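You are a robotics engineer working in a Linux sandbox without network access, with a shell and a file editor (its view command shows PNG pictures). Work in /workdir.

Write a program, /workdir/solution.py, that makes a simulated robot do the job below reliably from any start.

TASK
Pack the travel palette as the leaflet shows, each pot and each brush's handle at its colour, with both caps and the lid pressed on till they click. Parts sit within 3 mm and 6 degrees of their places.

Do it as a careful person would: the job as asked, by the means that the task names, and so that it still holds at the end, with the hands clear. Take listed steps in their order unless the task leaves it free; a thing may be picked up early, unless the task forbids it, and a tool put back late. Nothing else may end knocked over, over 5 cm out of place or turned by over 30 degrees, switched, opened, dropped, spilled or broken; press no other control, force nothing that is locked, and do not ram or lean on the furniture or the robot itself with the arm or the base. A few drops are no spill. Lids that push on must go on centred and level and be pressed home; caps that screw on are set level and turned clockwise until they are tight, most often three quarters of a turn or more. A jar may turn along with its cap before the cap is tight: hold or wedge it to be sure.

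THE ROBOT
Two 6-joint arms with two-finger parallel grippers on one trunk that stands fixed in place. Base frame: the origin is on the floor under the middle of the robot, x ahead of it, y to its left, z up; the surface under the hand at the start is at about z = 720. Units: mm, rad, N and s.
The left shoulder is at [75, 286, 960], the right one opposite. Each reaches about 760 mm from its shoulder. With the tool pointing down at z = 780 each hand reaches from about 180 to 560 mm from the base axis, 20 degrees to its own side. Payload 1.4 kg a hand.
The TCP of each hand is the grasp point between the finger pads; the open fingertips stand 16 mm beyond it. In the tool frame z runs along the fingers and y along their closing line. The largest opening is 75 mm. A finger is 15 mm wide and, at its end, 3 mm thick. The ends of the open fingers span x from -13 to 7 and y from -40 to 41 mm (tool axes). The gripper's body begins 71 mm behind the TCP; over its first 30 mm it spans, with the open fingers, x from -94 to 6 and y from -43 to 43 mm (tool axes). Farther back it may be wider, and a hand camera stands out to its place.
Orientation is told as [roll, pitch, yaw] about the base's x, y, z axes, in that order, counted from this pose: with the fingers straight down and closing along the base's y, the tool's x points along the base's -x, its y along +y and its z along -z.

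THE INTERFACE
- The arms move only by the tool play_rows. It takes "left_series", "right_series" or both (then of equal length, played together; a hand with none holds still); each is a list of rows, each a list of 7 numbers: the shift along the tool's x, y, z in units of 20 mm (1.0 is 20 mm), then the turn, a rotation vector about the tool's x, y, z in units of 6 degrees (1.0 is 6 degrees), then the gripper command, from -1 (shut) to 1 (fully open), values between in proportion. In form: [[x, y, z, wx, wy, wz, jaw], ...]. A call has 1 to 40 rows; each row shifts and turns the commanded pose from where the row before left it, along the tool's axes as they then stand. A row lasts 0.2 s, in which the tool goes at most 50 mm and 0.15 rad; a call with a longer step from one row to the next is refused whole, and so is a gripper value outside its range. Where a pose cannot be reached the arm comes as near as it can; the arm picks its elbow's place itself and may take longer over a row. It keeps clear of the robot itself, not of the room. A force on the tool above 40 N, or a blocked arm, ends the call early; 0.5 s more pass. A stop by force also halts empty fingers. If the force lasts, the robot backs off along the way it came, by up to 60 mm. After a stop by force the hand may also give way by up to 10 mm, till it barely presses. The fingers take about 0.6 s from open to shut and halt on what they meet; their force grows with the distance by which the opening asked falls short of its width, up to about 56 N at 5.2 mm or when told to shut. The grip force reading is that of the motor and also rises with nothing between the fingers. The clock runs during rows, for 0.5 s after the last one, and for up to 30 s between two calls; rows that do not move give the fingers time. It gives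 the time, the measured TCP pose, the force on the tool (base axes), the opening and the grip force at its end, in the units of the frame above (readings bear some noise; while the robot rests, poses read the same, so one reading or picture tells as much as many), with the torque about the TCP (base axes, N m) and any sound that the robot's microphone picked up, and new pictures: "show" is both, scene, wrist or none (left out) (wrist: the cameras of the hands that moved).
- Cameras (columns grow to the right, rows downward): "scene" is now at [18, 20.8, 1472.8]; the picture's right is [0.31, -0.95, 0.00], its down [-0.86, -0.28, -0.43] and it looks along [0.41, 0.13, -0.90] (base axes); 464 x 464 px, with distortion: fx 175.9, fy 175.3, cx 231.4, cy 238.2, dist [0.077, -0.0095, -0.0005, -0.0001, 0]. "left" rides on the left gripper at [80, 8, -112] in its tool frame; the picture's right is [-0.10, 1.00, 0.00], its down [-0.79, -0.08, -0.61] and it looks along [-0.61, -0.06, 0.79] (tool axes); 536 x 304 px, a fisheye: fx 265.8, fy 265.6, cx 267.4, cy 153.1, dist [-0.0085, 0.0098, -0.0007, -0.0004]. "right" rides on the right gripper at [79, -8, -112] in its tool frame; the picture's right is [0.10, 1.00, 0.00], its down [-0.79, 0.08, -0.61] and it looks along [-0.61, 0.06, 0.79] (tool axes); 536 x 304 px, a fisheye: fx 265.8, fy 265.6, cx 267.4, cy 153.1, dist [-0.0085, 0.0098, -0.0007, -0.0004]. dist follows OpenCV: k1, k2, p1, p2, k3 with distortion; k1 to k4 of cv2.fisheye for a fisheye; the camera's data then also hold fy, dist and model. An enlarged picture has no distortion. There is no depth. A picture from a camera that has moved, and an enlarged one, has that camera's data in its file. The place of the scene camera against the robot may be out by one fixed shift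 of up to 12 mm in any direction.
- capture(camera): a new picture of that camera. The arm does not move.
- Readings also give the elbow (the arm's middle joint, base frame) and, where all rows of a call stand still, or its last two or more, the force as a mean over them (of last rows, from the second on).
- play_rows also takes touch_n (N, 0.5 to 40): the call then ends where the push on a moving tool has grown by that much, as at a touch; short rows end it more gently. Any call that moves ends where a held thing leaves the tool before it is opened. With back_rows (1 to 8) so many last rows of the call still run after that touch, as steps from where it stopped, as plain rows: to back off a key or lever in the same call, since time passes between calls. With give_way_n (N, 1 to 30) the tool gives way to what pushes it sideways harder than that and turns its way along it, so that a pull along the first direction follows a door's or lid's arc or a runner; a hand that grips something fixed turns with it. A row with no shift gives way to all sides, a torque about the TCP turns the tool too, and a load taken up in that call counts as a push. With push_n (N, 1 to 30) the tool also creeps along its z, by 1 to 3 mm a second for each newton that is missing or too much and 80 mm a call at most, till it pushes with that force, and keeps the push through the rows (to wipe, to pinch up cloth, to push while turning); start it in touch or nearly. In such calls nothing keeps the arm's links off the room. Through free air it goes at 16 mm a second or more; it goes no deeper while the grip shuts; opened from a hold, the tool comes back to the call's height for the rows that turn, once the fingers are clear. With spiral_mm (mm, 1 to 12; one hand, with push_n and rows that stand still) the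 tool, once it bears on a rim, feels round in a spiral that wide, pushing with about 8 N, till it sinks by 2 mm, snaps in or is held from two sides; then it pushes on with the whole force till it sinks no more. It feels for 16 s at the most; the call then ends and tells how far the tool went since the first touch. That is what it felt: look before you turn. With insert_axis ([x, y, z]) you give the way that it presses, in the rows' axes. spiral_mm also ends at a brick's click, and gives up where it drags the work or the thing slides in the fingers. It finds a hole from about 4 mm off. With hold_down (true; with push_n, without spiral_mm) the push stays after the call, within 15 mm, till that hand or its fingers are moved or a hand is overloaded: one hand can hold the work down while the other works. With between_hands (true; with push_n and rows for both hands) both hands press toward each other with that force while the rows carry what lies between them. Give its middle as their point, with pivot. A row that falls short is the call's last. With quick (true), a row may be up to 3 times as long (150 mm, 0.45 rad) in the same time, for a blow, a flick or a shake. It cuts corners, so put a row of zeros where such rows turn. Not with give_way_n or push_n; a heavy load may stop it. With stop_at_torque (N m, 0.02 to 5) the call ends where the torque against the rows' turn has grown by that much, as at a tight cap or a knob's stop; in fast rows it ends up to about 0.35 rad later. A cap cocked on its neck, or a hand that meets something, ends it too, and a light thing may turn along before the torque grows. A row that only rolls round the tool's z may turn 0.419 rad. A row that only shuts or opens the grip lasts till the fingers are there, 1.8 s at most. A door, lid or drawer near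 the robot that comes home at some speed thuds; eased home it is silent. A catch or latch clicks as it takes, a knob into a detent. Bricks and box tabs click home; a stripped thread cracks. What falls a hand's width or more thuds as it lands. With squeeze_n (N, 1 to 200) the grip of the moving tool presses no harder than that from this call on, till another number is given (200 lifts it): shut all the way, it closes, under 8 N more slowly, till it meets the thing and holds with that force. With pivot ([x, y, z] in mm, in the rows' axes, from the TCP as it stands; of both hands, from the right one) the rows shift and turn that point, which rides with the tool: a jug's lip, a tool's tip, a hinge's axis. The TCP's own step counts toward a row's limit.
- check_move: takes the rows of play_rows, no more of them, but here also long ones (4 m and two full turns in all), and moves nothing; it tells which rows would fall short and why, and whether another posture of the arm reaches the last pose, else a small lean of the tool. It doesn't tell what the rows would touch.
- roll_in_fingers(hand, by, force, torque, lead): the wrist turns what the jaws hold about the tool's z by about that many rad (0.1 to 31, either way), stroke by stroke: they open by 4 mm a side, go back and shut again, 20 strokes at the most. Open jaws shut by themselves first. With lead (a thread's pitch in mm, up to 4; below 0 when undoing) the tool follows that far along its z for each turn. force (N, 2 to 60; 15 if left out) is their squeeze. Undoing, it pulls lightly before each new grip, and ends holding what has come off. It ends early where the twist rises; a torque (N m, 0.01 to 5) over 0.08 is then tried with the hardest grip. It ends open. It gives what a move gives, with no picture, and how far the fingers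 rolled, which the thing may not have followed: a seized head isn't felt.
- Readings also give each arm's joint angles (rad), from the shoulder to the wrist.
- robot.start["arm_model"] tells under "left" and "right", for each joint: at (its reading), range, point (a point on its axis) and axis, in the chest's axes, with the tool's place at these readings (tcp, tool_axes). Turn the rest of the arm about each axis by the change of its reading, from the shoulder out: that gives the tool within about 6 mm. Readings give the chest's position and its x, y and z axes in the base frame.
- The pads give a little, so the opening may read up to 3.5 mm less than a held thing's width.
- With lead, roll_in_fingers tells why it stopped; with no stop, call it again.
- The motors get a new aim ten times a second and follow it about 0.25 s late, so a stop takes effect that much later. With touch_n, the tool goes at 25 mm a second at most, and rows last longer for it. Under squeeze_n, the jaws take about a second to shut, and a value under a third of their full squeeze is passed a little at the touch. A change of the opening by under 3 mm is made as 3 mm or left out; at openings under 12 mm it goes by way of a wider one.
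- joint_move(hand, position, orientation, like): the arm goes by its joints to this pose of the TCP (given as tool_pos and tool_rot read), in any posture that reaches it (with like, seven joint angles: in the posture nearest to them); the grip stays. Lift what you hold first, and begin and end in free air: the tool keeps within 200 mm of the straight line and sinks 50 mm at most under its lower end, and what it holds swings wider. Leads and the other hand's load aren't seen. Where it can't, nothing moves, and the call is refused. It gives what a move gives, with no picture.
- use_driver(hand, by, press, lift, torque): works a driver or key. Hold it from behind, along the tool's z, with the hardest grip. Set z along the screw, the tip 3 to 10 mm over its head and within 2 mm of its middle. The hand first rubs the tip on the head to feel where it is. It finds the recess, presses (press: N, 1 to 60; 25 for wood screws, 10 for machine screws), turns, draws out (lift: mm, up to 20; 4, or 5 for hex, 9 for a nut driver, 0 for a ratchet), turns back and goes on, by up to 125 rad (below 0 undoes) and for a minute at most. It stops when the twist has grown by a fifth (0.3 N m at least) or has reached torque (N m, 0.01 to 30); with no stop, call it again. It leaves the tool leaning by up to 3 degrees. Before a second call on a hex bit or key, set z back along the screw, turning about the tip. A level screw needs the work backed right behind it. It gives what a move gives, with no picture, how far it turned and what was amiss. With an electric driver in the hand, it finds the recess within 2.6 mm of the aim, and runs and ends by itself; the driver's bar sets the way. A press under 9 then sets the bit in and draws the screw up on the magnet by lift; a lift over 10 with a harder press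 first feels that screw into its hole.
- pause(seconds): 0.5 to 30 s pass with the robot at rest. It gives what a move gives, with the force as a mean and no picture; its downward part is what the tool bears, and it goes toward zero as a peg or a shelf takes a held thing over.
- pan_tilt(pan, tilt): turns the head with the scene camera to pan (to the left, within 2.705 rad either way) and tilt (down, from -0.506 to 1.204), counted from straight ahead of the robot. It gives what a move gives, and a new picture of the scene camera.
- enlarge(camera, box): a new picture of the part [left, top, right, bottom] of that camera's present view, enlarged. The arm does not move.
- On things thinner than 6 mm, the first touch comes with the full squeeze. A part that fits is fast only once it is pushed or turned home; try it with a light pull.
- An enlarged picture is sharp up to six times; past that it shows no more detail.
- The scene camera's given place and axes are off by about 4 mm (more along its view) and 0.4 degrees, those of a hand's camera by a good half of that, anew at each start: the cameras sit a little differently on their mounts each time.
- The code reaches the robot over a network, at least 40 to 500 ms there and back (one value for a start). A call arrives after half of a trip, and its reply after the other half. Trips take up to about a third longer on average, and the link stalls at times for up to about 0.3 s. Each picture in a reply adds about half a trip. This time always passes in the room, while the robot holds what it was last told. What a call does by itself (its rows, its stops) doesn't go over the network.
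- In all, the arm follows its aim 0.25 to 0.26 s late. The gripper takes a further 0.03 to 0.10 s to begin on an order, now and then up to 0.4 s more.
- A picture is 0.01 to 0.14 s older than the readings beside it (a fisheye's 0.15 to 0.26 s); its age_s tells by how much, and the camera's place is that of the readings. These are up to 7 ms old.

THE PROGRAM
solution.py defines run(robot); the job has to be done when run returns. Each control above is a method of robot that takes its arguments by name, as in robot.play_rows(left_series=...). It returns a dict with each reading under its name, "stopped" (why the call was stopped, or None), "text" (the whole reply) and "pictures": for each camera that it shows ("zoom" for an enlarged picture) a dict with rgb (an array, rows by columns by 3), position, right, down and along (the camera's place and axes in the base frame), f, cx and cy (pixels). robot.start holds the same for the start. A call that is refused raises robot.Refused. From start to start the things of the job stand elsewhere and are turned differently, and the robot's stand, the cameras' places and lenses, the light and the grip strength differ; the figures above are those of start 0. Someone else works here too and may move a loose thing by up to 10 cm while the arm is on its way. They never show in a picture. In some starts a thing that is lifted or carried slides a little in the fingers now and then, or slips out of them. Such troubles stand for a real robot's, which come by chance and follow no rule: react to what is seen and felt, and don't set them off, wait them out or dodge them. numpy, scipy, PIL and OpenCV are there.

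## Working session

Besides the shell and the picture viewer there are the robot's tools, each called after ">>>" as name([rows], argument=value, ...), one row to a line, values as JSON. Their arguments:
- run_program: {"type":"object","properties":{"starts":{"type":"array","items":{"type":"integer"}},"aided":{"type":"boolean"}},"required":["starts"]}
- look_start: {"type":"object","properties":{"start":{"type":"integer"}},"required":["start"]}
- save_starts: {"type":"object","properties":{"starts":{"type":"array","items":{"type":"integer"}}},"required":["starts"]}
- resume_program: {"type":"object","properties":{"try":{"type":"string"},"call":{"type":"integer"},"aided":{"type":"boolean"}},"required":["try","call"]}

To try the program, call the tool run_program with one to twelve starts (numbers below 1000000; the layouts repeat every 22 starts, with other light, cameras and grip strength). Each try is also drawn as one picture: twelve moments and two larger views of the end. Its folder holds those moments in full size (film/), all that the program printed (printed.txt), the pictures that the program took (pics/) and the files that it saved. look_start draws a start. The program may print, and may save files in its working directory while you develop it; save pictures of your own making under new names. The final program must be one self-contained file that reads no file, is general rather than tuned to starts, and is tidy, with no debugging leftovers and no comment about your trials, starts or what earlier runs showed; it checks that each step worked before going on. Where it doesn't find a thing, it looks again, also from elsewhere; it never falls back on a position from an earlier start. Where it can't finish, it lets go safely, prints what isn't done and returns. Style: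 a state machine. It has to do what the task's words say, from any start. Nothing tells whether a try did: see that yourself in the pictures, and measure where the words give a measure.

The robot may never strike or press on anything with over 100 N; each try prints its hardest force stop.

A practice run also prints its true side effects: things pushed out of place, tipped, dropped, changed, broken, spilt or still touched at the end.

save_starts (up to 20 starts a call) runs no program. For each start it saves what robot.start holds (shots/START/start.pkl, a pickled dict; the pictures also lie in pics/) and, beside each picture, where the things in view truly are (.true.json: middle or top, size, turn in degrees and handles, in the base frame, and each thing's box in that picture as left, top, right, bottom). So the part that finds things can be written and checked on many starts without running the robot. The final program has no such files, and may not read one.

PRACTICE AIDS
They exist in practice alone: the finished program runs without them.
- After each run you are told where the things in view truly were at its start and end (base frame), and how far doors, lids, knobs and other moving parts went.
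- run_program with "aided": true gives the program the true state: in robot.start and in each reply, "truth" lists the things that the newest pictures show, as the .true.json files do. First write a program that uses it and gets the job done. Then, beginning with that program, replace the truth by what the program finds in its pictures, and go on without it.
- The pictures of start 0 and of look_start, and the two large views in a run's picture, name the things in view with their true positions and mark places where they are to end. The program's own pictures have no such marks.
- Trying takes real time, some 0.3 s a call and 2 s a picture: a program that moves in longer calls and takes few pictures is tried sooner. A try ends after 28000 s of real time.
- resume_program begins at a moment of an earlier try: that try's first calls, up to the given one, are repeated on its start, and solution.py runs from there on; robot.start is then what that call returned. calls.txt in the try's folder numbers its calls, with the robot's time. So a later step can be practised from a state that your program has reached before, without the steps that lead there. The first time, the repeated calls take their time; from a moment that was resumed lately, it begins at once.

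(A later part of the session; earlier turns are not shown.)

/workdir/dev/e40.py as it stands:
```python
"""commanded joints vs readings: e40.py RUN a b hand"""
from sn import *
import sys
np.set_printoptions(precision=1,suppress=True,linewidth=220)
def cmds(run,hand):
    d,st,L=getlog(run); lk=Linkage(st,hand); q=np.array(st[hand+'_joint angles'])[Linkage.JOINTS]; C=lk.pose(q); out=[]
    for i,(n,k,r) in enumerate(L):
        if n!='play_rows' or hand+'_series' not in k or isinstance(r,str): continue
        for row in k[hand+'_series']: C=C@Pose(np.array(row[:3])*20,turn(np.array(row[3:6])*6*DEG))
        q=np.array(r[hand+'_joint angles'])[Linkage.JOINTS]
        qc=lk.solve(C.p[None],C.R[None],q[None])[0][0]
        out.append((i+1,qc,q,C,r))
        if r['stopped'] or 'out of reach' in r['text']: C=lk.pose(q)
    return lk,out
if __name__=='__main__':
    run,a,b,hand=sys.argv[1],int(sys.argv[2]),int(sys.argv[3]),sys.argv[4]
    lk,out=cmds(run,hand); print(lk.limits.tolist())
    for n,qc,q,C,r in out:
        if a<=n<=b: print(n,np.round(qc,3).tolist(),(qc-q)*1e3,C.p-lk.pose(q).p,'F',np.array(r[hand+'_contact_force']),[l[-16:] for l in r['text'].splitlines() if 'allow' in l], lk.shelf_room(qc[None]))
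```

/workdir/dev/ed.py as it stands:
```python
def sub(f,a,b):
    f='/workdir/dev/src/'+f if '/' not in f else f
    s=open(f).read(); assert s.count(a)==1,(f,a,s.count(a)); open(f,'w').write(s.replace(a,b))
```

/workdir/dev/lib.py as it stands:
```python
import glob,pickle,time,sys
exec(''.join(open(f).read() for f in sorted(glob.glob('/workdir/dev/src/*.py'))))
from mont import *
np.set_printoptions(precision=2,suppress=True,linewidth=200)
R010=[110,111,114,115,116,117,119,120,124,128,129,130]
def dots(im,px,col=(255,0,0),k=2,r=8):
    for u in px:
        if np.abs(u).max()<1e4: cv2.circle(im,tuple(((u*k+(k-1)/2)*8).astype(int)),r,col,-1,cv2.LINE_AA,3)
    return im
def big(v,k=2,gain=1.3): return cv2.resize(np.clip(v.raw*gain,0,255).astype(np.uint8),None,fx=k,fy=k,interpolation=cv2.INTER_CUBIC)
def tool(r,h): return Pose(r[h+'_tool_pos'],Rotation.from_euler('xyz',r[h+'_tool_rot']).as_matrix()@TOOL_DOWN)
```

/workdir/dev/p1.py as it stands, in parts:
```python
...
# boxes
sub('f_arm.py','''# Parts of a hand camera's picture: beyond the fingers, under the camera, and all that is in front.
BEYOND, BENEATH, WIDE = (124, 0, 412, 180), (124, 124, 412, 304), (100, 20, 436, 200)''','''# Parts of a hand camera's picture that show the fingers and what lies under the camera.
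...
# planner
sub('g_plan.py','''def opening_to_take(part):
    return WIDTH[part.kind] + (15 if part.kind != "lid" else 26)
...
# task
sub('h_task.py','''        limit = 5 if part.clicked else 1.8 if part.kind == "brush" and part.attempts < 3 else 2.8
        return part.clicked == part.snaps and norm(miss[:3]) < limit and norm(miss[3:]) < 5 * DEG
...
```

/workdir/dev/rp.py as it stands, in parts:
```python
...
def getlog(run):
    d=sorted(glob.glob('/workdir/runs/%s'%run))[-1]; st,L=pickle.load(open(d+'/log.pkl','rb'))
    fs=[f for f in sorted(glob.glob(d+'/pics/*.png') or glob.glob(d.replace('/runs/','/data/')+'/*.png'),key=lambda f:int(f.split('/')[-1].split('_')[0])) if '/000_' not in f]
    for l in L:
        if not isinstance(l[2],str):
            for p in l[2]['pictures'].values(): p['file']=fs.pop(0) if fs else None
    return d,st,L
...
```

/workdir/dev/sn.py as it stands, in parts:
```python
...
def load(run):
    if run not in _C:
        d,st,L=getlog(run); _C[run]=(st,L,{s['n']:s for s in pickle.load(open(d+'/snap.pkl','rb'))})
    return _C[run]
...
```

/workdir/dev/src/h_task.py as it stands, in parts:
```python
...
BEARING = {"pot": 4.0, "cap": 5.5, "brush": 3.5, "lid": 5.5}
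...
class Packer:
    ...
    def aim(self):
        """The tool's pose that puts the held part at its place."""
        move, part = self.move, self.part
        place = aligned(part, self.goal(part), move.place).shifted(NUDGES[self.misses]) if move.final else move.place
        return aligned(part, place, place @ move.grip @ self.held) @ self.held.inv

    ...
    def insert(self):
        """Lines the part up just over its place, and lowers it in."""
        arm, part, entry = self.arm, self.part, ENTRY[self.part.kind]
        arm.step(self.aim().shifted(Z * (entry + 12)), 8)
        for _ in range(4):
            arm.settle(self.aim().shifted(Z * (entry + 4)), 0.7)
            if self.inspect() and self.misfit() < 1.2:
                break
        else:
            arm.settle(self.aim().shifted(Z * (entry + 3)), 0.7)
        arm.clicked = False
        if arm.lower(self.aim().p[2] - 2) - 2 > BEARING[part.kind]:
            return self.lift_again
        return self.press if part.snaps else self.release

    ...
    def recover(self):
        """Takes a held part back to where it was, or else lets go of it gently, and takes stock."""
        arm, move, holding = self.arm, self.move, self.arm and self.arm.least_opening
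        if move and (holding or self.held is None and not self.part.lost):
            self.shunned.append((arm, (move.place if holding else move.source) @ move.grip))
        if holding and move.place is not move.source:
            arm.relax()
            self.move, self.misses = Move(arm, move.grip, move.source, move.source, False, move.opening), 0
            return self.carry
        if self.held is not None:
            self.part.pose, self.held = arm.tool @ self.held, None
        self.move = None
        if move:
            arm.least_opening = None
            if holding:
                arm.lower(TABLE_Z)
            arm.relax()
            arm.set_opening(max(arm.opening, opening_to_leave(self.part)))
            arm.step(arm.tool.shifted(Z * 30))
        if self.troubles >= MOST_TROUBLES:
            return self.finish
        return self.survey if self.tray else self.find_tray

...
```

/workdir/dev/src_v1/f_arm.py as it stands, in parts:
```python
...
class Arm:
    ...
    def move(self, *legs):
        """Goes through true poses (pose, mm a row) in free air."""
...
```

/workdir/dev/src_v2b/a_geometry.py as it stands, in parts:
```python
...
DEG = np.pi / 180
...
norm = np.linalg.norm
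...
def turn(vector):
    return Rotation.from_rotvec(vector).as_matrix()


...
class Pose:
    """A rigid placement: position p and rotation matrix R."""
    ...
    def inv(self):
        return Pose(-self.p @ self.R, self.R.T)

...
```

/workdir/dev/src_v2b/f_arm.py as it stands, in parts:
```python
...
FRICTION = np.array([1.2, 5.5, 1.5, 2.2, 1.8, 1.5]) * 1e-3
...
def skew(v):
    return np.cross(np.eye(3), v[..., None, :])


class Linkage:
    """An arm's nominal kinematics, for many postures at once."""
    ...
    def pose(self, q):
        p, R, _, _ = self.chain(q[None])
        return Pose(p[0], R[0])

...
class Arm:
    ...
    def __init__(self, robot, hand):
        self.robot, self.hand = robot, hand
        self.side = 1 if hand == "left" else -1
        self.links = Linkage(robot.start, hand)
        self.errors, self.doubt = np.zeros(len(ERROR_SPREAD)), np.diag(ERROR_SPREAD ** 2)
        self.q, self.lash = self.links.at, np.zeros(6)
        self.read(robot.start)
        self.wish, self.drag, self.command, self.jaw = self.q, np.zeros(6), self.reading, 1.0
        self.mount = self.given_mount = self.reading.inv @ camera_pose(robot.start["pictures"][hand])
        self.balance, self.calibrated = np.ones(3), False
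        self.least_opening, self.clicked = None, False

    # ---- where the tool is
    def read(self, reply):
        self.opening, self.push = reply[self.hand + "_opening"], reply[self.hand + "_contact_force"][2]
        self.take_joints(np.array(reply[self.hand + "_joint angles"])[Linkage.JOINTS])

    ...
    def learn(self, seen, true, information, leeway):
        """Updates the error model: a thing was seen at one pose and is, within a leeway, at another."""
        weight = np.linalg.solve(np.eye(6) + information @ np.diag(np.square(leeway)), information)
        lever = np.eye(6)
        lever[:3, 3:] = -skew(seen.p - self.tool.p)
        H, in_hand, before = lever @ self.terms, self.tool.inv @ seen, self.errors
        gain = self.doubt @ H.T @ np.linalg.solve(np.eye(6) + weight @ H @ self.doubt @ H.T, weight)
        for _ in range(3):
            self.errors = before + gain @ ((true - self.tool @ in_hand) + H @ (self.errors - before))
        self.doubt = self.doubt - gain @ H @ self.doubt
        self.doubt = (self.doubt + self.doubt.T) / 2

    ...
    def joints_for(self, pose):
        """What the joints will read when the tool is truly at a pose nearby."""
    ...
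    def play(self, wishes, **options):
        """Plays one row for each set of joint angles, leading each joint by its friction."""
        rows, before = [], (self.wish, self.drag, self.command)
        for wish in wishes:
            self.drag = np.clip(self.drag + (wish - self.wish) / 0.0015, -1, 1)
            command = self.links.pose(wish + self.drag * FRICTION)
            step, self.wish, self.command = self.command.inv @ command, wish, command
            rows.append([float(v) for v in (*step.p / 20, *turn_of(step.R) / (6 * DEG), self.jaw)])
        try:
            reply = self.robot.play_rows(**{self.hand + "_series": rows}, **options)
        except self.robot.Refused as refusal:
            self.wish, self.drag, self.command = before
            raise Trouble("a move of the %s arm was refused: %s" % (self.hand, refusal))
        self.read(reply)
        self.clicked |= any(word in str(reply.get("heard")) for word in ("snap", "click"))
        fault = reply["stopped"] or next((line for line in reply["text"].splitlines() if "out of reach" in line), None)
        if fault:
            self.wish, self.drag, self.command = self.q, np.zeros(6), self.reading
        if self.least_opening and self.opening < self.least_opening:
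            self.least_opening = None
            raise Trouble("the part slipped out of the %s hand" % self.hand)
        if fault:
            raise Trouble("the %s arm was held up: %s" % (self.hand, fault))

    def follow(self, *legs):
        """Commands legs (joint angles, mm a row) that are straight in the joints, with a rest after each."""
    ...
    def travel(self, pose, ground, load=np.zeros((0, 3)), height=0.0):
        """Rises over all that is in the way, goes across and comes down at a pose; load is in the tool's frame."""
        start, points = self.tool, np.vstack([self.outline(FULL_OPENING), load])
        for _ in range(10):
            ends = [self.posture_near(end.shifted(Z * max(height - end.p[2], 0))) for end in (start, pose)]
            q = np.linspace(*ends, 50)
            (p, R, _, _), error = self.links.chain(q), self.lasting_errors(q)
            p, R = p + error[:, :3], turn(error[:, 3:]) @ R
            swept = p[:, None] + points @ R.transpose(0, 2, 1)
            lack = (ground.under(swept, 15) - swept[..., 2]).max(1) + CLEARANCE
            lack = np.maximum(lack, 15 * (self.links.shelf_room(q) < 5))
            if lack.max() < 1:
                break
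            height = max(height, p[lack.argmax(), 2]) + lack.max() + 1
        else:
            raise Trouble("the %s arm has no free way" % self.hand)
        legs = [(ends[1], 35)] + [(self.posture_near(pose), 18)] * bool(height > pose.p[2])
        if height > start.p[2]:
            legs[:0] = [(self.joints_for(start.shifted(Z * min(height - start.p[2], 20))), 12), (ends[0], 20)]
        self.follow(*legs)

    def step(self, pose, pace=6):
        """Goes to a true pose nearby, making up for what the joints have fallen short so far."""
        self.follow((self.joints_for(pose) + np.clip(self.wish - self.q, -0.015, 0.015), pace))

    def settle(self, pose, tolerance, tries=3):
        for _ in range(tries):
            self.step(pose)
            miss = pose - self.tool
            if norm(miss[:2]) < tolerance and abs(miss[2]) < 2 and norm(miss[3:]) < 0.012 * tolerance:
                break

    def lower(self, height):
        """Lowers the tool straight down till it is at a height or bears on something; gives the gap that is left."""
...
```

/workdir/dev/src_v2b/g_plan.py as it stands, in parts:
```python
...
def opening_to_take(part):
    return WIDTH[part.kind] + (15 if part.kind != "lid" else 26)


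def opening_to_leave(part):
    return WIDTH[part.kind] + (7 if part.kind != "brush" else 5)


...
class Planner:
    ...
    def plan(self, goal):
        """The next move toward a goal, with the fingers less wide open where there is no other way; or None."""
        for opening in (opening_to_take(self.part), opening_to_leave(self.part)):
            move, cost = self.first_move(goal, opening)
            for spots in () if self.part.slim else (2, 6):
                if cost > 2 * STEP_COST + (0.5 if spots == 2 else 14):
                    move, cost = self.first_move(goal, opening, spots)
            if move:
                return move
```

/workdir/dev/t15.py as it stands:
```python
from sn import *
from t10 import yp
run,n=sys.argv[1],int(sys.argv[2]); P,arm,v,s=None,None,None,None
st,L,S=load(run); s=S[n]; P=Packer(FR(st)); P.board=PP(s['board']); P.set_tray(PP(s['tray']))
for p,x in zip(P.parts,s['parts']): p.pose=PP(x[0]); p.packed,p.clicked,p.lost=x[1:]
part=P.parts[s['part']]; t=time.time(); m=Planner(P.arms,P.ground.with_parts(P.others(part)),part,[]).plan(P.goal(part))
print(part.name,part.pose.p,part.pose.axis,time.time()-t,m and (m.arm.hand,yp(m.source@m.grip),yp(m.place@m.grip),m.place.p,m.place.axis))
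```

```bash
cd /workdir/dev; export OMP_NUM_THREADS=1; cat > e42.py <<'EOF'
from e40 import *
import glob,os
for d in sorted(glob.glob('/workdir/runs/02*_*')):
    run=d.split('/')[-1]
    for hand in ('left','right'):
        lk,out=cmds(run,hand); st=getlog(run)[1]
        A=[];b=[]
        p0=np.array(st[hand+'_tool_pos'])
        for n,qc,q,C,r in out:
            if r['stopped'] or 'out of reach' in r['text']: break
            e=lk.pose(q)-C
            if norm(e[:3])<9 and abs(r[hand+'_contact_force'][2])<2.5:
                M=np.eye(6); M[:3,3:]=-skew(C.p-p0); w=np.r_[1,1,1,200,200,200]
                A.append(M*w[:,None]); b.append(e*w)
        if len(A)<20: continue
        A=np.vstack(A); b=np.concatenate(b); x=np.linalg.lstsq(A,b,rcond=None)[0]
        R0=lk.pose(np.array(st[hand+'_joint angles'])[Linkage.JOINTS])
        print(run[-3:],hand[0],len(b)//6,'fit',x[:3],x[3:]*1e3,'start rot',-np.array(st[hand+'_tool_rot'])*1e3,'rms',np.sqrt((b.reshape(-1,6)**2).mean(0)),np.sqrt(((b-A@x).reshape(-1,6)**2).mean(0)))
EOF
python e42.py
```

```text
220 l 314 fit [ 0.1 -0.1  1.1] [-2.1  2.   0.1] start rot [-2.  5.  4.] rms [1.4 1.3 3.1 0.8 1.2 0.6] [1.4 1.2 2.9 0.8 1.2 0.6]
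220 r 265 fit [-0.4  0.6  1.6] [-1.8 -0.5  2.4] start rot [-5. -1. -0.] rms [1.5 1.5 3.7 1.1 1.  0.6] [1.2 1.4 3.4 1.1 1.1 0.7]
223 l 232 fit [ 0.6 -0.6  1.9] [-2.6  1.1  3.4] start rot [-0.  5.  3.] rms [1.4 1.4 3.3 0.9 1.1 0.9] [1.3 1.2 2.9 0.9 1.1 0.7]
223 r 295 fit [-0.9  0.4  0.2] [ 1.9 -1.9  0.5] start rot [-5. -0. -0.] rms [1.1 1.6 2.9 1.1 0.9 0.6] [1.  1.3 2.8 1.  0.9 0.6]
224 l 89 fit [-0.2  0.3  1. ] [-2.2  1.3  2.6] start rot [7. 2. 4.] rms [1.6 1.1 3.2 0.7 1.2 0.8] [1.2 1.1 3.1 0.8 1.2 0.8]
224 r 221 fit [1.8 0.9 0.2] [-1.9 -1.2 -2.3] start rot [-4. -0. -0.] rms [2.7 1.4 2.9 0.9 1.  0.9] [1.5 1.3 2.8 0.8 1.1 0.7]
225 l 527 fit [ 2.3 -1.   1.2] [-4.2  3.4  3.2] start rot [-0.  3.  5.] rms [2.1 2.  2.5 1.1 1.2 0.9] [1.5 1.3 2.3 1.  1.1 0.7]
225 r 264 fit [-1.2 -0.6  0.3] [-2.8 -1.   2.7] start rot [-4.  2. -0.] rms [2.2 1.5 3.  1.  1.  0.8] [1.3 1.2 2.9 1.  1.  0.6]
226 l 364 fit [0.1 0.2 1.1] [-4.7  1.5 -0.4] start rot [5. 2. 4.] rms [1.3 1.3 3.2 0.9 1.2 0.6] [1.3 0.9 2.9 0.8 1.2 0.6]
226 r 151 fit [-0.3 -0.3  1.2] [-0.  -2.1  0.8] start rot [-5. -0. -4.] rms [1.2 1.2 3.4 1.  1.  0.5] [1.1 1.1 3.1 1.  1.1 0.6]
228 l 830 fit [1.4 0.3 1.7] [-2.2  0.5 -4.6] start rot [ 7. -0. -0.] rms [3.  1.5 3.1 0.8 1.1 1.1] [2.1 1.4 2.7 0.7 1.1 0.8]
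228 r 87 fit [-0.1 -0.4  1. ] [-0.4 -5.3 -2.2] start rot [-3. -0. -3.] rms [1.6 1.4 3.5 0.8 1.3 0.9] [1.3 1.1 3.  0.8 1.2 0.7]
229 l 232 fit [ 0.7 -0.   0.8] [-2.  -0.1  0.4] start rot [-0.  5.  3.] rms [1.5 1.2 3.  0.8 1.2 0.5] [1.4 1.2 2.9 0.8 1.2 0.6]
229 r 307 fit [-0.9 -0.1  0.1] [ 0.9 -0.9  2.1] start rot [-5.  6. -2.] rms [1.8 1.2 3.1 1.  0.9 0.7] [1.2 1.2 3.1 1.  0.9 0.6]
230 l 234 fit [-0.  -0.8  0.6] [-0.6  2.5 -1.6] start rot [-17.  -9.   4.] rms [1.6 1.8 3.1 0.8 1.2 0.7] [1.5 1.3 3.  0.8 1.2 0.6]
230 r 380 fit [0.  0.5 0.1] [-2.1 -1.5 -2.4] start rot [-7. -2. -2.] rms [1.6 1.3 3.4 0.8 1.2 1. ] [1.4 1.2 3.3 0.8 1.2 0.7]
231 l 385 fit [-1.6  0.7 -0.5] [-0.9  3.1  2. ] start rot [-2.  5.  2.] rms [2.7 1.2 2.5 0.8 1.2 0.7] [1.6 1.1 2.4 0.9 1.1 0.7]
231 r 117 fit [0.4 0.8 1. ] [ 0.9 -1.4  0.2] start rot [-3. -2. -2.] rms [1.2 1.4 3.  0.9 0.7 0.6] [1.  1.  2.7 0.9 0.7 0.6]
232 l 341 fit [ 1.3  0.4 -0.5] [-0.3  2.6  1.7] start rot [-2.  4.  2.] rms [1.6 1.4 2.6 0.8 1.1 0.7] [1.4 1.2 2.4 0.8 1.  0.7]
232 r 66 fit [ 0.2 -0.4  0.6] [-0.6 -2.3 -2. ] start rot [-7. -2. -2.] rms [1.6 1.5 2.8 0.8 1.  0.9] [1.3 1.4 2.7 0.8 1.1 0.7]
235 l 349 fit [0.5 0.8 0.5] [-4.1 -0.7 -3.6] start rot [ 2. -3. -0.] rms [1.8 1.2 2.9 1.  1.2 1.1] [1.6 1.1 2.7 0.9 1.2 0.8]
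235 r 77 fit [ 0.3 -0.6  1.2] [ 2.2 -1.8  0.9] start rot [-5. -2. -2.] rms [1.5 1.4 3.2 1.1 0.8 0.5] [1.4 1.3 2.8 1.1 0.8 0.6]
239 l 350 fit [0.1 1.  1. ] [-4.1  1.4  1.3] start rot [-3.  3. -0.] rms [1.5 1.  3.1 0.9 1.2 0.7] [1.4 0.9 2.9 0.9 1.1 0.7]
239 r 148 fit [-0.6 -0.2  1. ] [-0.9 -1.9 -1. ] start rot [-5. -0. -0.] rms [1.3 1.3 3.  0.7 1.  0.7] [1.3 1.2 2.7 0.7 1.1 0.6]
```

```bash
cd /workdir/dev; export OMP_NUM_THREADS=1; python - <<'EOF'
from ed import sub
sub('f_arm.py','''        self.follow(*legs)

    def step(self, pose, pace=6):
        """Goes to a true pose nearby, making up for what the joints have fallen short so far."""
        self.follow((self.joints_for(pose) + np.clip(self.wish - self.q, -0.015, 0.015), pace))
''','''        self.follow(*legs)
        self.journeys += 1
        self.reckon(1 / self.journeys)

    def reckon(self, share):
        """Rows only add to the robot's command, so where that stands is averaged from where the arm comes to rest."""
        self.wish = self.wish + share * (self.q - self.wish)
        self.command = self.links.pose(self.wish + self.drag * FRICTION)

    def step(self, pose, pace=6):
        """Goes to a true pose nearby, making up for what the joints have fallen short so far."""
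        short = norm((self.links.pose(self.wish) - self.reading) * [1, 1, 1, 200, 200, 200])
        self.follow((self.joints_for(pose) + (self.wish - self.q) / max(short / 9, 1), pace))
''')
sub('f_arm.py','''            self.wish, self.drag, self.command = self.q, np.zeros(6), self.reading
''','''            self.drag, self.journeys = np.zeros(6), 0
            self.reckon(1)
''')
sub('f_arm.py','''        self.least_opening, self.clicked = None, False
''','''        self.least_opening, self.clicked, self.journeys = None, False, 1
''')
EOF
for s in 220 223 224 226 229 230 231 232; do echo == $s; sed -n '/PLAN short flat/,/PLAN lid/p' ../runs/020_start$s/debug.txt | grep -E "PLAN|VERIFY|Troub|SEEK" | cut -c1-120; done
```

```text
== 220
#621 842s PLAN short flat brush left 0/14>0/14 final
  #648 VERIFY short flat brush NOT [ 3.   0.1 -0.   0.  -0.   0.1]
#648 877s PLAN short flat brush left 0/0>0/0 final
  #685 VERIFY short flat brush ok [ 1.6  0.1  0.  -0.   0.  -0. ]
#685 914s PLAN fan blender brush left 0/9>0/9 final
  #714 VERIFY fan blender brush ok [ 1.3 -0.8 -0.   0.  -0.  -0. ]
#715 955s PLAN sable brush right 0/14>0/14 final
  #746 VERIFY sable brush ok [-0.  -0.3 -0.   0.  -0.   0.4]
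#752 1004s PLAN lid left 0/0>-89/0 final
== 223
#549 984s PLAN short flat brush right 0/14>0/14 final
  #582 VERIFY short flat brush ok [ 0.3  0.3  0.  -0.   0.   0.8]
#582 1031s PLAN fan blender brush right 0/9>0/9 final
  #620 VERIFY fan blender brush NOT [ 2.   1.1 -0.  -0.   0.   0.1]
#621 1094s PLAN fan blender brush left 0/4>0/4 final
  #650 VERIFY fan blender brush ok [ 2.  -0.  -0.   0.  -0.   0.3]
#651 1146s PLAN sable brush right 0/4>0/4 final
  #681 VERIFY sable brush ok [-0.2  0.1  0.  -0.   0.  -0. ]
#687 1204s PLAN lid left 0/0>-89/0 final
== 224
#654 1069s PLAN short flat brush left 1/14>0/14 final
  #685 VERIFY short flat brush ok [ 0.5 -0.7 -0.   0.   0.   0.1]
#685 1110s PLAN fan blender brush left 0/10>0/9 final
  #722 VERIFY fan blender brush ok [ 0.5  0.9 -0.  -0.  -0.   0.1]
#722 1156s PLAN sable brush left 0/24>0/24 final
  #753 VERIFY sable brush NOT [ 1.8 -1.   0.   0.   0.  -0.4]
#753 1194s PLAN sable brush left 0/0>0/0 final
  #783 VERIFY sable brush ok [ 1.  -0.9  0.  -0.  -0.   0.1]
#788 1246s PLAN lid left 0/9>-90/10 final
== 226
#536 958s PLAN short flat brush left 0/4>0/4 final
  #563 VERIFY short flat brush ok [ 1.5 -0.7 -0.   0.  -0.  -0.3]
#563 999s PLAN fan blender brush left 0/0>0/0 final
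  #590 VERIFY fan blender brush NOT [ 2.4 -0.7  0.  -0.   0.   0.1]
#590 1040s PLAN fan blender brush left 0/0>0/0 final
  #617 VERIFY fan blender brush ok [-0.7 -0.8  0.  -0.   0.  -0.1]
#617 1079s PLAN sable brush left 0/14>0/14 final
  #645 VERIFY sable brush ok [ 1.   0.3 -0.   0.  -0.   0.1]
#650 1134s PLAN lid left 0/4>-89/5 final
== 229
#465 734s PLAN short flat brush right 0/4>0/4 final
  #510 VERIFY short flat brush NOT [-3.3 -0.1 -0.   0.  -0.  -0.3]
#511 797s PLAN short flat brush left 0/0>0/0 final
  #544 VERIFY short flat brush ok [-0.1  0.2  0.  -0.   0.   0.1]
#545 848s PLAN fan blender brush right 0/0>0/0 final
  #573 VERIFY fan blender brush NOT [-2.7 -0.4 -0.  -0.   0.  -0.1]
#574 893s PLAN fan blender brush left 0/0>0/0 final
  #609 VERIFY fan blender brush ok [ 1.1 -0.7 -0.  -0.   0.  -0.1]
#610 945s PLAN sable brush right 0/0>0/0 final
  #652 VERIFY sable brush NOT [-2.9 -1.   0.  -0.   0.  -0. ]
#654 SEEK sable brush choose
#656 SEEK sable brush choose
#658 SEEK sable brush choose
#658 1008s PLAN sable brush right 0/5>0/4 final
  #686 VERIFY sable brush ok [-0.3 -0.9  0.  -0.   0.  -0.1]
#691 1060s PLAN lid left 0/0>-89/0 final
== 230
#562 978s PLAN short flat brush right 0/20>0/19 final
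  #599 VERIFY short flat brush NOT [ 4.8  0.6  0.   0.   0.  -0.3]
#599 1029s PLAN short flat brush right 0/14>0/14 final
  #636 VERIFY short flat brush NOT [ 2.   0.4 -0.   0.   0.   0.1]
#636 1079s PLAN short flat brush right 0/19>0/19 final
#638 1083s PLAN fan blender brush right 0/14>0/14 final
  #677 VERIFY fan blender brush NOT [ 3.1 -0.1  0.   0.   0.  -0.5]
#677 1137s PLAN fan blender brush right 0/14>0/14 final
  #719 VERIFY fan blender brush NOT [ 4.1  0.9  0.   0.   0.  -0.2]
#719 1194s PLAN fan blender brush right 0/14>0/14 final
  #749 VERIFY fan blender brush ok [2.4 1.2 0.  0.  0.  0.1]
#749 1237s PLAN sable brush right 0/9>0/9 final
  #785 VERIFY sable brush NOT [ 2.1  0.3 -0.  -0.  -0.   0.2]
#785 1290s PLAN sable brush right 0/14>0/14 final
#792 1308s PLAN lid left 0/4>89/5 final
== 231
#521 1066s PLAN short flat brush left 0/0>0/0 final
  #555 VERIFY short flat brush NOT [-4.2  1.  -0.  -0.   0.   0.3]
#557 SEEK short flat brush choose
#557 1119s PLAN short flat brush left 0/0>0/0 final
  #586 VERIFY short flat brush ok [-0.  -0.3 -0.  -0.   0.  -0. ]
#586 1159s PLAN fan blender brush left 0/0>0/0 final
  #624 VERIFY fan blender brush ok [-0.7  0.3 -0.  -0.   0.  -0.1]
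#624 1210s PLAN sable brush left 0/0>0/0 final
  #654 VERIFY sable brush ok [-1.2  0.2 -0.  -0.   0.   0.2]
#659 1265s PLAN lid left 0/0>-89/0 final
== 232
#434 623s PLAN short flat brush left 0/0>0/0 final
  #466 VERIFY short flat brush ok [-0.2 -0.7  0.   0.   0.  -0.1]
#466 661s PLAN fan blender brush left 0/0>0/0 final
  #496 VERIFY fan blender brush NOT [4.2 0.5 0.  0.  0.  0.4]
#496 697s PLAN fan blender brush left 0/0>0/0 final
  #527 VERIFY fan blender brush ok [1.8 0.5 0.  0.  0.  0.2]
#527 730s PLAN sable brush left 0/0>0/0 final
  #554 VERIFY sable brush NOT [ 4.7 -1.2  0.  -0.  -0.   0.2]
#556 SEEK sable brush choose
#558 SEEK sable brush choose
#560 SEEK sable brush choose
#562 SEEK sable brush choose
#564 SEEK sable brush choose
```

```bash
cd /workdir/dev; export OMP_NUM_THREADS=1; cat > e43.py <<'EOF'
"""brush along-axis: last inspect (est, true), lower, verify (est,true)"""
from sn import *
import re,glob
np.set_printoptions(precision=1,suppress=True,linewidth=220)
for d in sorted(glob.glob('/workdir/runs/%s_*'%sys.argv[1])):
    run=d.split('/')[-1]; st,L,S=load(run); lines=open(d+'/debug.txt').read().splitlines(); name=None
    def tr(n,name):
        s=S[n]; t=s['truth'][name]; T=s['truth']['palette tray']
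        return Pose([*T['centre'][:2],729],turn(Z*(T['yaw']+90)*DEG)).inv(np.array(t['centre'],float))
    for l in lines:
        m=re.match(r'#(\d+) \d+s PLAN (.*) (left|right) (.*)',l)
        if m: name=m[2]; plan=m[3][0]+' '+m[4]
        if not name or 'brush' not in name: continue
        m=re.match(r' *#(\d+) inspect (\d) held \[(.*?)\] to go \[(.*?)\]',l)
        if m: ins=(int(m[1]),m[2],np.array(m[3].split(),float),np.array(m[4].split(),float))
        m=re.match(r' *#(\d+) lower from \[(.*?)\] to \[(.*?)\] gap (\S+)',l)
        if m: low=(float(m[2].split()[0]),float(m[3].split()[0]),m[4])
        m=re.match(r' *#(\d+) VERIFY .* (ok|NOT) \[(.*?)\]',l)
        if m: print(run[-3:],name[:5],plan[:12].ljust(12),'#%d A%s inspect est %4.1f true %4.1f | lower %4.1f > %4.1f gap %4s | #%s verify est %4.1f true %4.1f'%(ins[0],ins[1],-ins[3][0],tr(ins[0],name)[0],-low[0],-low[1],low[2],m[1],float(m[3].split()[0]),tr(int(m[1]),name)[0]),m[2])
EOF
python e43.py 020
```

```text
220 short l 0/14>0/14  #636 A1 inspect est  1.0 true  2.0 | lower  1.0 >  1.8 gap  1.1 | #648 verify est  3.0 true  3.0 NOT
220 short l 0/0>0/0 fi #673 A1 inspect est  0.4 true  1.0 | lower  0.4 >  0.9 gap  0.5 | #685 verify est  1.6 true  1.0 ok
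220 fan b l 0/9>0/9 fi #702 A1 inspect est  0.4 true  1.0 | lower  0.4 >  2.4 gap  2.2 | #714 verify est  1.3 true  1.0 ok
220 sable r 0/14>0/14  #730 A1 inspect est -0.8 true  0.0 | lower -0.8 > -0.3 gap  1.0 | #746 verify est -0.0 true  0.0 ok
223 short r 0/14>0/14  #568 A1 inspect est -0.6 true  1.0 | lower -0.6 > -0.2 gap  1.4 | #582 verify est  0.3 true  0.0 ok
223 fan b r 0/9>0/9 fi #602 A1 inspect est -0.1 true  1.0 | lower -0.1 >  1.2 gap  0.8 | #620 verify est  2.0 true  2.0 NOT
223 fan b l 0/4>0/4 fi #636 A1 inspect est -0.7 true -2.0 | lower -0.7 > -1.1 gap  1.2 | #650 verify est  2.0 true  1.0 ok
223 sable r 0/4>0/4 fi #668 A1 inspect est -0.4 true -1.0 | lower -0.4 > -0.0 gap  1.8 | #681 verify est -0.2 true  0.0 ok
224 short l 1/14>0/14  #672 A1 inspect est  0.1 true  2.0 | lower  0.1 >  0.6 gap  2.0 | #685 verify est  0.5 true  1.0 ok
224 fan b l 0/10>0/9 f #707 A1 inspect est -0.7 true  0.0 | lower -0.7 >  1.0 gap  1.1 | #722 verify est  0.5 true  1.0 ok
224 sable l 0/24>0/24  #742 A1 inspect est  0.6 true  1.0 | lower  0.6 >  1.4 gap  1.8 | #753 verify est  1.8 true  3.0 NOT
224 sable l 0/0>0/0 fi #771 A1 inspect est  0.4 true  1.0 | lower  0.4 >  0.8 gap  1.7 | #783 verify est  1.0 true  1.0 ok
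226 short l 0/4>0/4 fi #550 A1 inspect est  0.9 true  1.0 | lower  0.9 >  1.0 gap  0.9 | #563 verify est  1.5 true  1.0 ok
226 fan b l 0/0>0/0 fi #578 A1 inspect est  0.9 true  1.0 | lower  0.9 >  1.5 gap  1.8 | #590 verify est  2.4 true  2.0 NOT
226 fan b l 0/0>0/0 fi #607 A1 inspect est -0.3 true -1.0 | lower -0.3 > -0.9 gap  4.2 | #617 verify est -0.7 true -1.0 ok
226 sable l 0/14>0/14  #632 A1 inspect est -0.6 true  0.0 | lower -0.6 > -0.4 gap  1.0 | #645 verify est  1.0 true  1.0 ok
228 short l 0/0>0/0 fi #1100 A1 inspect est  0.4 true  0.0 | lower  0.4 >  0.5 gap -0.6 | #1110 verify est -0.1 true  0.0 ok
228 fan b l 0/0>0/0 fi #1132 A1 inspect est -0.2 true -1.0 | lower -0.2 >  0.2 gap  1.7 | #1144 verify est -0.6 true -1.0 ok
228 sable l 0/4>0/4 fi #1161 A1 inspect est -0.3 true  0.0 | lower -0.3 >  1.2 gap  2.4 | #1174 verify est  0.8 true  1.0 ok
229 short r 0/4>0/4 fi #492 A1 inspect est -0.5 true -1.0 | lower -0.5 > -0.6 gap  1.5 | #510 verify est -3.3 true -4.0 NOT
229 short l 0/0>0/0 fi #530 A1 inspect est  0.4 true  0.0 | lower  0.4 >  0.0 gap  1.0 | #544 verify est -0.1 true  0.0 ok
229 fan b r 0/0>0/0 fi #558 A1 inspect est -0.9 true -1.0 | lower -0.9 > -2.0 gap  1.3 | #573 verify est -2.7 true -3.0 NOT
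229 fan b l 0/0>0/0 fi #597 A1 inspect est  0.0 true  0.0 | lower  0.0 >  0.6 gap  1.6 | #609 verify est  1.1 true  1.0 ok
229 sable r 0/0>0/0 fi #637 A1 inspect est -0.4 true  0.0 | lower -0.4 > -0.3 gap  1.3 | #652 verify est -2.9 true -3.0 NOT
229 sable r 0/5>0/4 fi #673 A1 inspect est  0.0 true  0.0 | lower  0.0 >  0.9 gap  1.9 | #686 verify est -0.3 true  0.0 ok
230 short r 0/20>0/19  #588 A1 inspect est -0.0 true  2.0 | lower -0.0 >  2.0 gap  2.6 | #599 verify est  4.8 true  5.0 NOT
230 short r 0/14>0/14  #624 A1 inspect est  0.5 true  2.0 | lower  0.5 >  1.0 gap  2.0 | #636 verify est  2.0 true  2.0 NOT
230 fan b r 0/14>0/14  #662 A1 inspect est -0.3 true  1.0 | lower -0.3 > -0.2 gap  1.9 | #677 verify est  3.1 true  3.0 NOT
230 fan b r 0/14>0/14  #703 A1 inspect est  0.5 true  2.0 | lower  0.5 >  0.3 gap  0.4 | #719 verify est  4.1 true  4.0 NOT
230 fan b r 0/14>0/14  #735 A1 inspect est  0.6 true  2.0 | lower  0.6 >  1.3 gap  1.7 | #749 verify est  2.4 true  3.0 ok
230 sable r 0/9>0/9 fi #770 A1 inspect est -0.2 true  0.0 | lower -0.2 >  0.3 gap  1.3 | #785 verify est  2.1 true  2.0 NOT
231 short l 0/0>0/0 fi #541 A1 inspect est -0.2 true  0.0 | lower -0.2 > -1.5 gap  1.4 | #555 verify est -4.2 true -3.0 NOT
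231 short l 0/0>0/0 fi #572 A1 inspect est -0.2 true  0.0 | lower -0.2 >  0.2 gap  0.9 | #586 verify est -0.0 true  0.0 ok
231 fan b l 0/0>0/0 fi #612 A1 inspect est  0.3 true  0.0 | lower  0.3 > -0.4 gap  1.8 | #624 verify est -0.7 true -1.0 ok
231 sable l 0/0>0/0 fi #641 A1 inspect est  0.0 true  0.0 | lower  0.0 > -1.0 gap  1.8 | #654 verify est -1.2 true -1.0 ok
232 short l 0/0>0/0 fi #454 A1 inspect est -0.2 true -1.0 | lower -0.2 > -0.1 gap  1.5 | #466 verify est -0.2 true -1.0 ok
232 fan b l 0/0>0/0 fi #482 A1 inspect est  0.3 true  0.0 | lower  0.3 >  1.1 gap  1.5 | #496 verify est  4.2 true  4.0 NOT
232 fan b l 0/0>0/0 fi #512 A1 inspect est -0.0 true -1.0 | lower -0.0 >  0.9 gap  1.3 | #527 verify est  1.8 true  1.0 ok
232 sable l 0/0>0/0 fi #541 A1 inspect est  0.1 true -1.0 | lower  0.1 >  1.1 gap  2.2 | #554 verify est  4.7 true  4.0 NOT
235 short l 0/0>0/0 fi #464 A1 inspect est  0.3 true  0.0 | lower  0.3 >  0.1 gap  2.0 | #477 verify est  1.5 true  1.0 ok
235 fan b l 0/4>0/4 fi #494 A1 inspect est -0.4 true -1.0 | lower -0.4 >  0.1 gap  1.8 | #506 verify est  0.4 true  0.0 ok
235 sable l 0/0>0/0 fi #522 A1 inspect est  0.2 true  0.0 | lower  0.2 >  0.2 gap  2.3 | #535 verify est  0.1 true  0.0 ok
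239 short l 0/10>0/9 f #546 A1 inspect est -0.5 true  0.0 | lower -0.5 > -0.6 gap  2.5 | #557 verify est -0.1 true  0.0 ok
239 fan b l 0/4>0/4 fi #573 A1 inspect est  0.5 true  0.0 | lower  0.5 >  0.9 gap  1.1 | #588 verify est  0.7 true  0.0 ok
239 sable l 0/14>0/14  #618 A1 inspect est -0.7 true  1.0 | lower -0.7 >  0.4 gap  2.7 | #629 verify est  0.8 true  1.0 ok
```

```bash
cd /workdir/dev; export OMP_NUM_THREADS=1; cat > e44.py <<'EOF'
"""after each press: force and movement in the following calls"""
from e40 import *
import re,glob
for d in sorted(glob.glob('/workdir/runs/%s_*'%sys.argv[1]))[:int(sys.argv[2])]:
    run=d.split('/')[-1]; st,L,S=load(run)
    for l in open(d+'/debug.txt').read().splitlines():
        m=re.match(r' *#(\d+) press True',l)
        if m:
            n=int(m[1]); hand='left' if 'left_series' in L[n-1][1] else 'right'; lk=Linkage(st,hand)
            ps=[lk.pose(np.array(L[i][2][hand+'_joint angles'])[Linkage.JOINTS]).p for i in range(n-1,n+5)]
            print(run[-3:],n,hand[0],' '.join('%s F%.0f o%.0f|'%(ps[i+1]-ps[i],L[n+i][2][hand+'_contact_force'][2],L[n+i][2][hand+'_opening']) for i in range(4)))
EOF
python e44.py 020 9
```

```text
220 551 l [-0.2 -0.2  0.9] F0 o34| [ 0.  -0.3  0. ] F0 o34| [0. 0. 0.] F-1 o41| [-1.2  0.3 10.1] F-1 o41|
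220 613 l [ 1.8 -0.3  3.4] F0 o34| [ 0.4 -0.   2. ] F0 o34| [-0.7 -0.5 -2.4] F0 o34| [0.2 0.5 0.4] F2 o34|
220 785 l [1.  0.8 1.9] F1 o14| [ 0.6 -0.2  0.3] F-1 o14| [-0.4  0.2  0. ] F-1 o14| [-0.1  0.4  0.2] F0 o21|
223 480 l [-1.2 -0.   1.4] F0 o34| [ 0.3 -0.2  0.6] F-1 o34| [0. 0. 0.] F-0 o34| [-0.3 -1.3  0.8] F-0 o42|
223 542 l [ 1.3 -0.5  2.8] F-0 o34| [ 0.2 -0.1  1.2] F-1 o34| [-0.9  0.1 -0.9] F0 o42| [-0.5  0.1 10.3] F-2 o42|
223 734 l [1.2 0.8 3.2] F0 o14| [-0.  -0.1  0.1] F-0 o14| [ 0.6 -0.2  0.4] F-0 o21| [-1.6  0.8  9.9] F-1 o21|
224 615 l [ 1.  -0.9  4.3] F1 o34| [-0.1 -0.   0.8] F-1 o34| [-0.8 -0.1  0.4] F-0 o41| [-0.6 -0.2 10. ] F-0 o41|
224 647 l [ 4.6  0.5 10.1] F3 o34| [ 0.4 -1.3  1. ] F-0 o34| [-0.  -0.  -0.5] F-1 o34| [ 0.3 -1.3  1.9] F0 o42|
224 816 l [3.  0.4 5.4] F1 o14| [0.1 0.3 0.7] F-0 o14| [-0.1 -0.3 -0. ] F1 o14| [-0.7  0.1 -0. ] F0 o21|
226 479 l [-0.9 -0.2  3.2] F2 o34| [-0.9 -0.2  0.3] F-0 o34| [ 0.2  0.  -0.6] F0 o34| [0.3 0.  0.4] F0 o34|
226 530 l [ 0.2 -0.6  3.3] F0 o34| [0.1 0.  0.5] F0 o34| [-0.7 -0.1 -1. ] F0 o42| [-1.  -0.1  7.2] F-1 o42|
226 680 l [0.7 0.7 3.5] F1 o14| [ 0.1 -0.9  0.3] F-0 o14| [ 0.3 -0.1  0.8] F1 o14| [-0.1  0.4 -0.7] F-0 o21|
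228 393 l [ 0.8 -0.2  3.9] F-0 o34| [1.1 0.4 3.1] F-1 o34| [0.5 0.1 2.9] F-1 o34| [0.  0.3 1.4] F-0 o34|
228 1077 l [ 0.7 -0.4  4.5] F1 o34| [0.2 0.8 1.2] F-1 o34| [-0.5 -0.1  0. ] F-1 o34| [ 0.5 -0.6 -0.5] F-0 o42|
228 1210 l [4.  0.3 5.3] F1 o14| [-0.  -0.3  0.1] F1 o14| [ 2.2 -0.7  1.2] F-1 o21| [-2.9  0.3  9.6] F-1 o21|
229 419 l [-1.3  0.4  1.8] F1 o34| [-0.   0.   0.4] F-1 o34| [-0.2  0.  -0.3] F-1 o41| [-0.7  0.1 10.1] F-1 o41|
229 457 l [2.7 0.  2.8] F-0 o34| [ 1.3 -0.4  0.9] F0 o34| [-0.2 -0.8  0.2] F-1 o34| [ 1.5 -0.2  1. ] F0 o42|
229 721 l [0.5 0.4 1.8] F-2 o14| [ 0.  -0.7  0.4] F1 o14| [-0.3  0.2 -0.7] F1 o14| [0.6 0.5 0.7] F1 o21|
230 494 l [1.4 0.3 1.8] F0 o34| [-0.5 -0.5 -0.7] F0 o34| [ 0.3 -0.1  0.9] F-0 o42| [-0.2  0.1  8.6] F0 o42|
230 553 l [ 2.  -0.7  2.9] F2 o34| [ 0.1 -0.   0.5] F-0 o34| [-0.2 -0.3 -0.5] F0 o34| [0.  0.1 0. ] F0 o34|
230 832 l [ 0.8 -1.4  3.3] F1 o14| [ 0.7 -0.3  0.3] F-2 o14| [ 0.  -0.  -0.1] F1 o14| [0. 0. 0.] F1 o14|
231 437 l [-3.3 -1.9  3.9] F-0 o34| [-0.3 -0.2  0.2] F1 o34| [-0.1  0.7  0.2] F-1 o34| [-0.3 -0.2 -0. ] F1 o34|
231 511 l [-0.1  0.3  3.6] F0 o34| [-1.3 -0.1  1. ] F0 o34| [-0.2  0.6 -0.1] F-0 o34| [0.4 0.7 0.6] F-0 o34|
231 693 l [3.6 0.9 4. ] F0 o14| [0.1 0.  0.4] F0 o14| [-0.7 -0.1  0. ] F0 o14| [-1.4  0.1 -0.4] F-1 o21|
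```

```bash
cd /workdir/dev; export OMP_NUM_THREADS=1; python - <<'EOF'
from ed import sub
sub('f_arm.py','''        for _ in range(3):
            if np.abs(self.wish - self.q).max() > 0.004:
                self.follow((self.q, 15))
''','''        self.follow((self.q + np.clip(self.wish - self.q, -FRICTION, FRICTION), 15))
''')
sub('g_plan.py','''        """The next move toward a goal, with the fingers less wide open where there is no other way; or None."""
        for opening in (opening_to_take(self.part), opening_to_leave(self.part)):
''','''        """The next move toward a goal, or None. Where there is no other way, the fingers open less, or even graze."""
        narrow = opening_to_leave(self.part)
        for opening in (opening_to_take(self.part), narrow, narrow - 5):
''')
sub('g_plan.py','''            if move:
                return move
''','''            if move:
                move.opening = max(opening, narrow)
                return move
''')
sub('h_task.py','''        if arm.lower(self.aim().p[2] - 2) - 2 > BEARING[part.kind]:
''','''        beyond = 0 if part.kind == "brush" else 2
        if arm.lower(self.aim().p[2] - beyond) - beyond > BEARING[part.kind]:
''')
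EOF
python t15.py 020_start232 556; grep -v inspect ../runs/020_start231/debug.txt | head -50 | cut -c1-140
```

```text
sable brush [428.34 149.01 748.  ] [1. 0. 0.] 0.6491796970367432 ('left', '0/0', '0/0', array([423.66, 150.16, 748.  ]), array([ 1., -0.,  0.]))
  #6 TRAY [356.9 238.2 729. ]
#9 SURVEY tray [356.9 238.2 729. ] lost [] packed 0
#9 14s PLAN cadmium red pot left -48/19>36/19 final
#18 47s PLAN cadmium red pot left -48/19>36/19 final
  #20 track A0 NONE
Trouble in approach: the cadmium red pot isn't where it was
#30 SURVEY tray [356.9 238.2 729. ] lost [] packed 0
  OFF blue pot cap [-0.5  1.4 -7.3  0.  26. ]
#30 72s PLAN cadmium red pot left -48/19>36/19 final
  #33 track A0 NONE
Trouble in approach: the cadmium red pot isn't where it was
#43 SURVEY tray [356.9 238.2 729. ] lost ['cadmium red pot'] packed 0
  OFF blue pot cap [-0.5  1.3 -7.3  0.  26. ]
#43 SEEK cadmium red pot calibrate
  #54 track A1 s0.86 c0.43 [-0.4  0.2 -0. ] z747.2 tilt0
#54 SEEK cadmium red pot choose
#55 168s PLAN cadmium red pot left -47/19>36/19 final
  #58 track A0 s0.47 c0.58 [ 7.  -8.2  0. ] z747.3 tilt0
#58 179s PLAN cadmium red pot left -48/19>36/19 final
  #60 track A0 s0.91 c0.60 [-0.4  1.8  0. ] z747.3 tilt0
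  #63 track A0 s0.90 c0.61 [-0.3  0.2  0. ] z747.3 tilt0
  #68 lower from [0. 0.] to [-0.8  0.4  0.   0.2 -0. ] gap 0.1 F 0.6
  #69 grasp open 33.8 [-1.5  0.  -3.9 -0.   0.  -0. ]
  #80 lower from [ 0.3 -0.9] to [ 1.1 -0.7 -0.  -0.3 -0.2] gap 2.8 F 4.4
  #85 track A1 s0.68 c0.49 [ 0.5  0.6 -0. ] z751.6 tilt0
  #85 VERIFY cadmium red pot ok [ 0.5  0.6 -0.  -0.   0.   0. ]
#85 218s PLAN sap green pot left -59/24>0/24 final
  #87 track A0 NONE
Trouble in approach: the sap green pot isn't where it was
#98 SURVEY tray [356.9 238.2 729. ] lost [] packed 1
  OFF blue pot cap [-0.5  1.3 -7.3  0.  26. ]
#98 250s PLAN sap green pot left -59/24>0/24 final
  #101 track A0 NONE
Trouble in approach: the sap green pot isn't where it was
#110 SURVEY tray [356.9 238.2 729. ] lost ['sap green pot'] packed 1
  OFF blue pot cap [-0.5  1.3 -7.3  0.  26. ]
  #112 track A1 s0.91 c0.69 [-0.6  0.3 -0. ] z747.2 tilt0
#112 SEEK sap green pot choose
#113 322s PLAN sap green pot left -60/25>0/24 final
  #116 track A0 NONE
Trouble in approach: the sap green pot isn't where it was
#127 SURVEY tray [356.9 238.2 729. ] lost ['sap green pot'] packed 1
  OFF blue pot cap [-0.5  1.4 -7.3  0.  26. ]
  #129 track A1 s0.91 c0.70 [-0.3 -0.  -0. ] z747.2 tilt0
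#129 SEEK sap green pot choose
#130 380s PLAN sap green pot left -60/25>0/24 final
  #133 track A0 s0.93 c0.70 [ 3.4 -3.3  0. ] z747.3 tilt0
  #136 track A0 s0.91 c0.63 [-1.1 -0.9 -0. ] z747.3 tilt0
  #140 lower from [0. 0.] to [ 0.5  0.1 -0.1 -0.1 -0.1] gap -1.8 F -0.5
  #141 grasp open 33.8 [-3.2  0.  -4.2  0.  -0.5  0. ]
```

```bash
cd /workdir/dev; export OMP_NUM_THREADS=1; grep -E "Troub|NONE|NOT" ../runs/020_start2{31,35,25,29}/debug.txt | cut -c1-140 | sed 's/..\/runs\/020_start//'; python sn.py 020_start231 20 33 58 87 101 116
```

```text
231/debug.txt:  #20 track A0 NONE
231/debug.txt:Trouble in approach: the cadmium red pot isn't where it was
231/debug.txt:  #33 track A0 NONE
231/debug.txt:Trouble in approach: the cadmium red pot isn't where it was
231/debug.txt:  #87 track A0 NONE
231/debug.txt:Trouble in approach: the sap green pot isn't where it was
231/debug.txt:  #101 track A0 NONE
231/debug.txt:Trouble in approach: the sap green pot isn't where it was
231/debug.txt:  #116 track A0 NONE
231/debug.txt:Trouble in approach: the sap green pot isn't where it was
231/debug.txt:Trouble in grasp: the fingers met something by the lamp black pot
231/debug.txt:  #382 VERIFY burnt sienna pot NOT [ 1.3  2.1 -2.6  0.4 -2.9 -0. ]
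231/debug.txt:  #555 VERIFY short flat brush NOT [-4.2  1.  -0.  -0.   0.   0.3]
235/debug.txt:  #258 track A0 NONE
235/debug.txt:Trouble in approach: the raw sienna pot isn't where it was
225/debug.txt:  #199 VERIFY lamp black pot NOT [ 1.6  1.4 -2.2 -0.1 -1.8  0. ]
225/debug.txt:Trouble in press: the right arm was held up: stopped in row 6 (right hand): the force on the tool passed its 
225/debug.txt:Trouble in grasp: the fingers met something by the white pot cap
225/debug.txt:Trouble in grasp: the fingers met something by the white pot cap
225/debug.txt:Trouble in grasp: the fingers met something by the white pot cap
225/debug.txt:Trouble in lift_again: the white pot cap doesn't go into its place
225/debug.txt:Trouble in lift_again: the white pot cap doesn't go into its place
225/debug.txt:Trouble in lift_again: the white pot cap doesn't go into its place
225/debug.txt:Trouble in lift_again: the white pot cap doesn't go into its place
225/debug.txt:Trouble in lift_again: the white pot cap doesn't go into its place
225/debug.txt:  #1209 track A0 NONE
225/debug.txt:Trouble in verify: the white pot cap isn't where it was put
229/debug.txt:  #188 VERIFY lamp black pot NOT [ 1.6 -1.1 -2.8 -0.1 -3.1  0. ]
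229/debug.txt:  #510 VERIFY short flat brush NOT [-3.3 -0.1 -0.   0.  -0.  -0.3]
229/debug.txt:  #573 VERIFY fan blender brush NOT [-2.7 -0.4 -0.  -0.   0.  -0.1]
229/debug.txt:  #652 VERIFY sable brush NOT [-2.9 -1.   0.  -0.   0.  -0. ]
```

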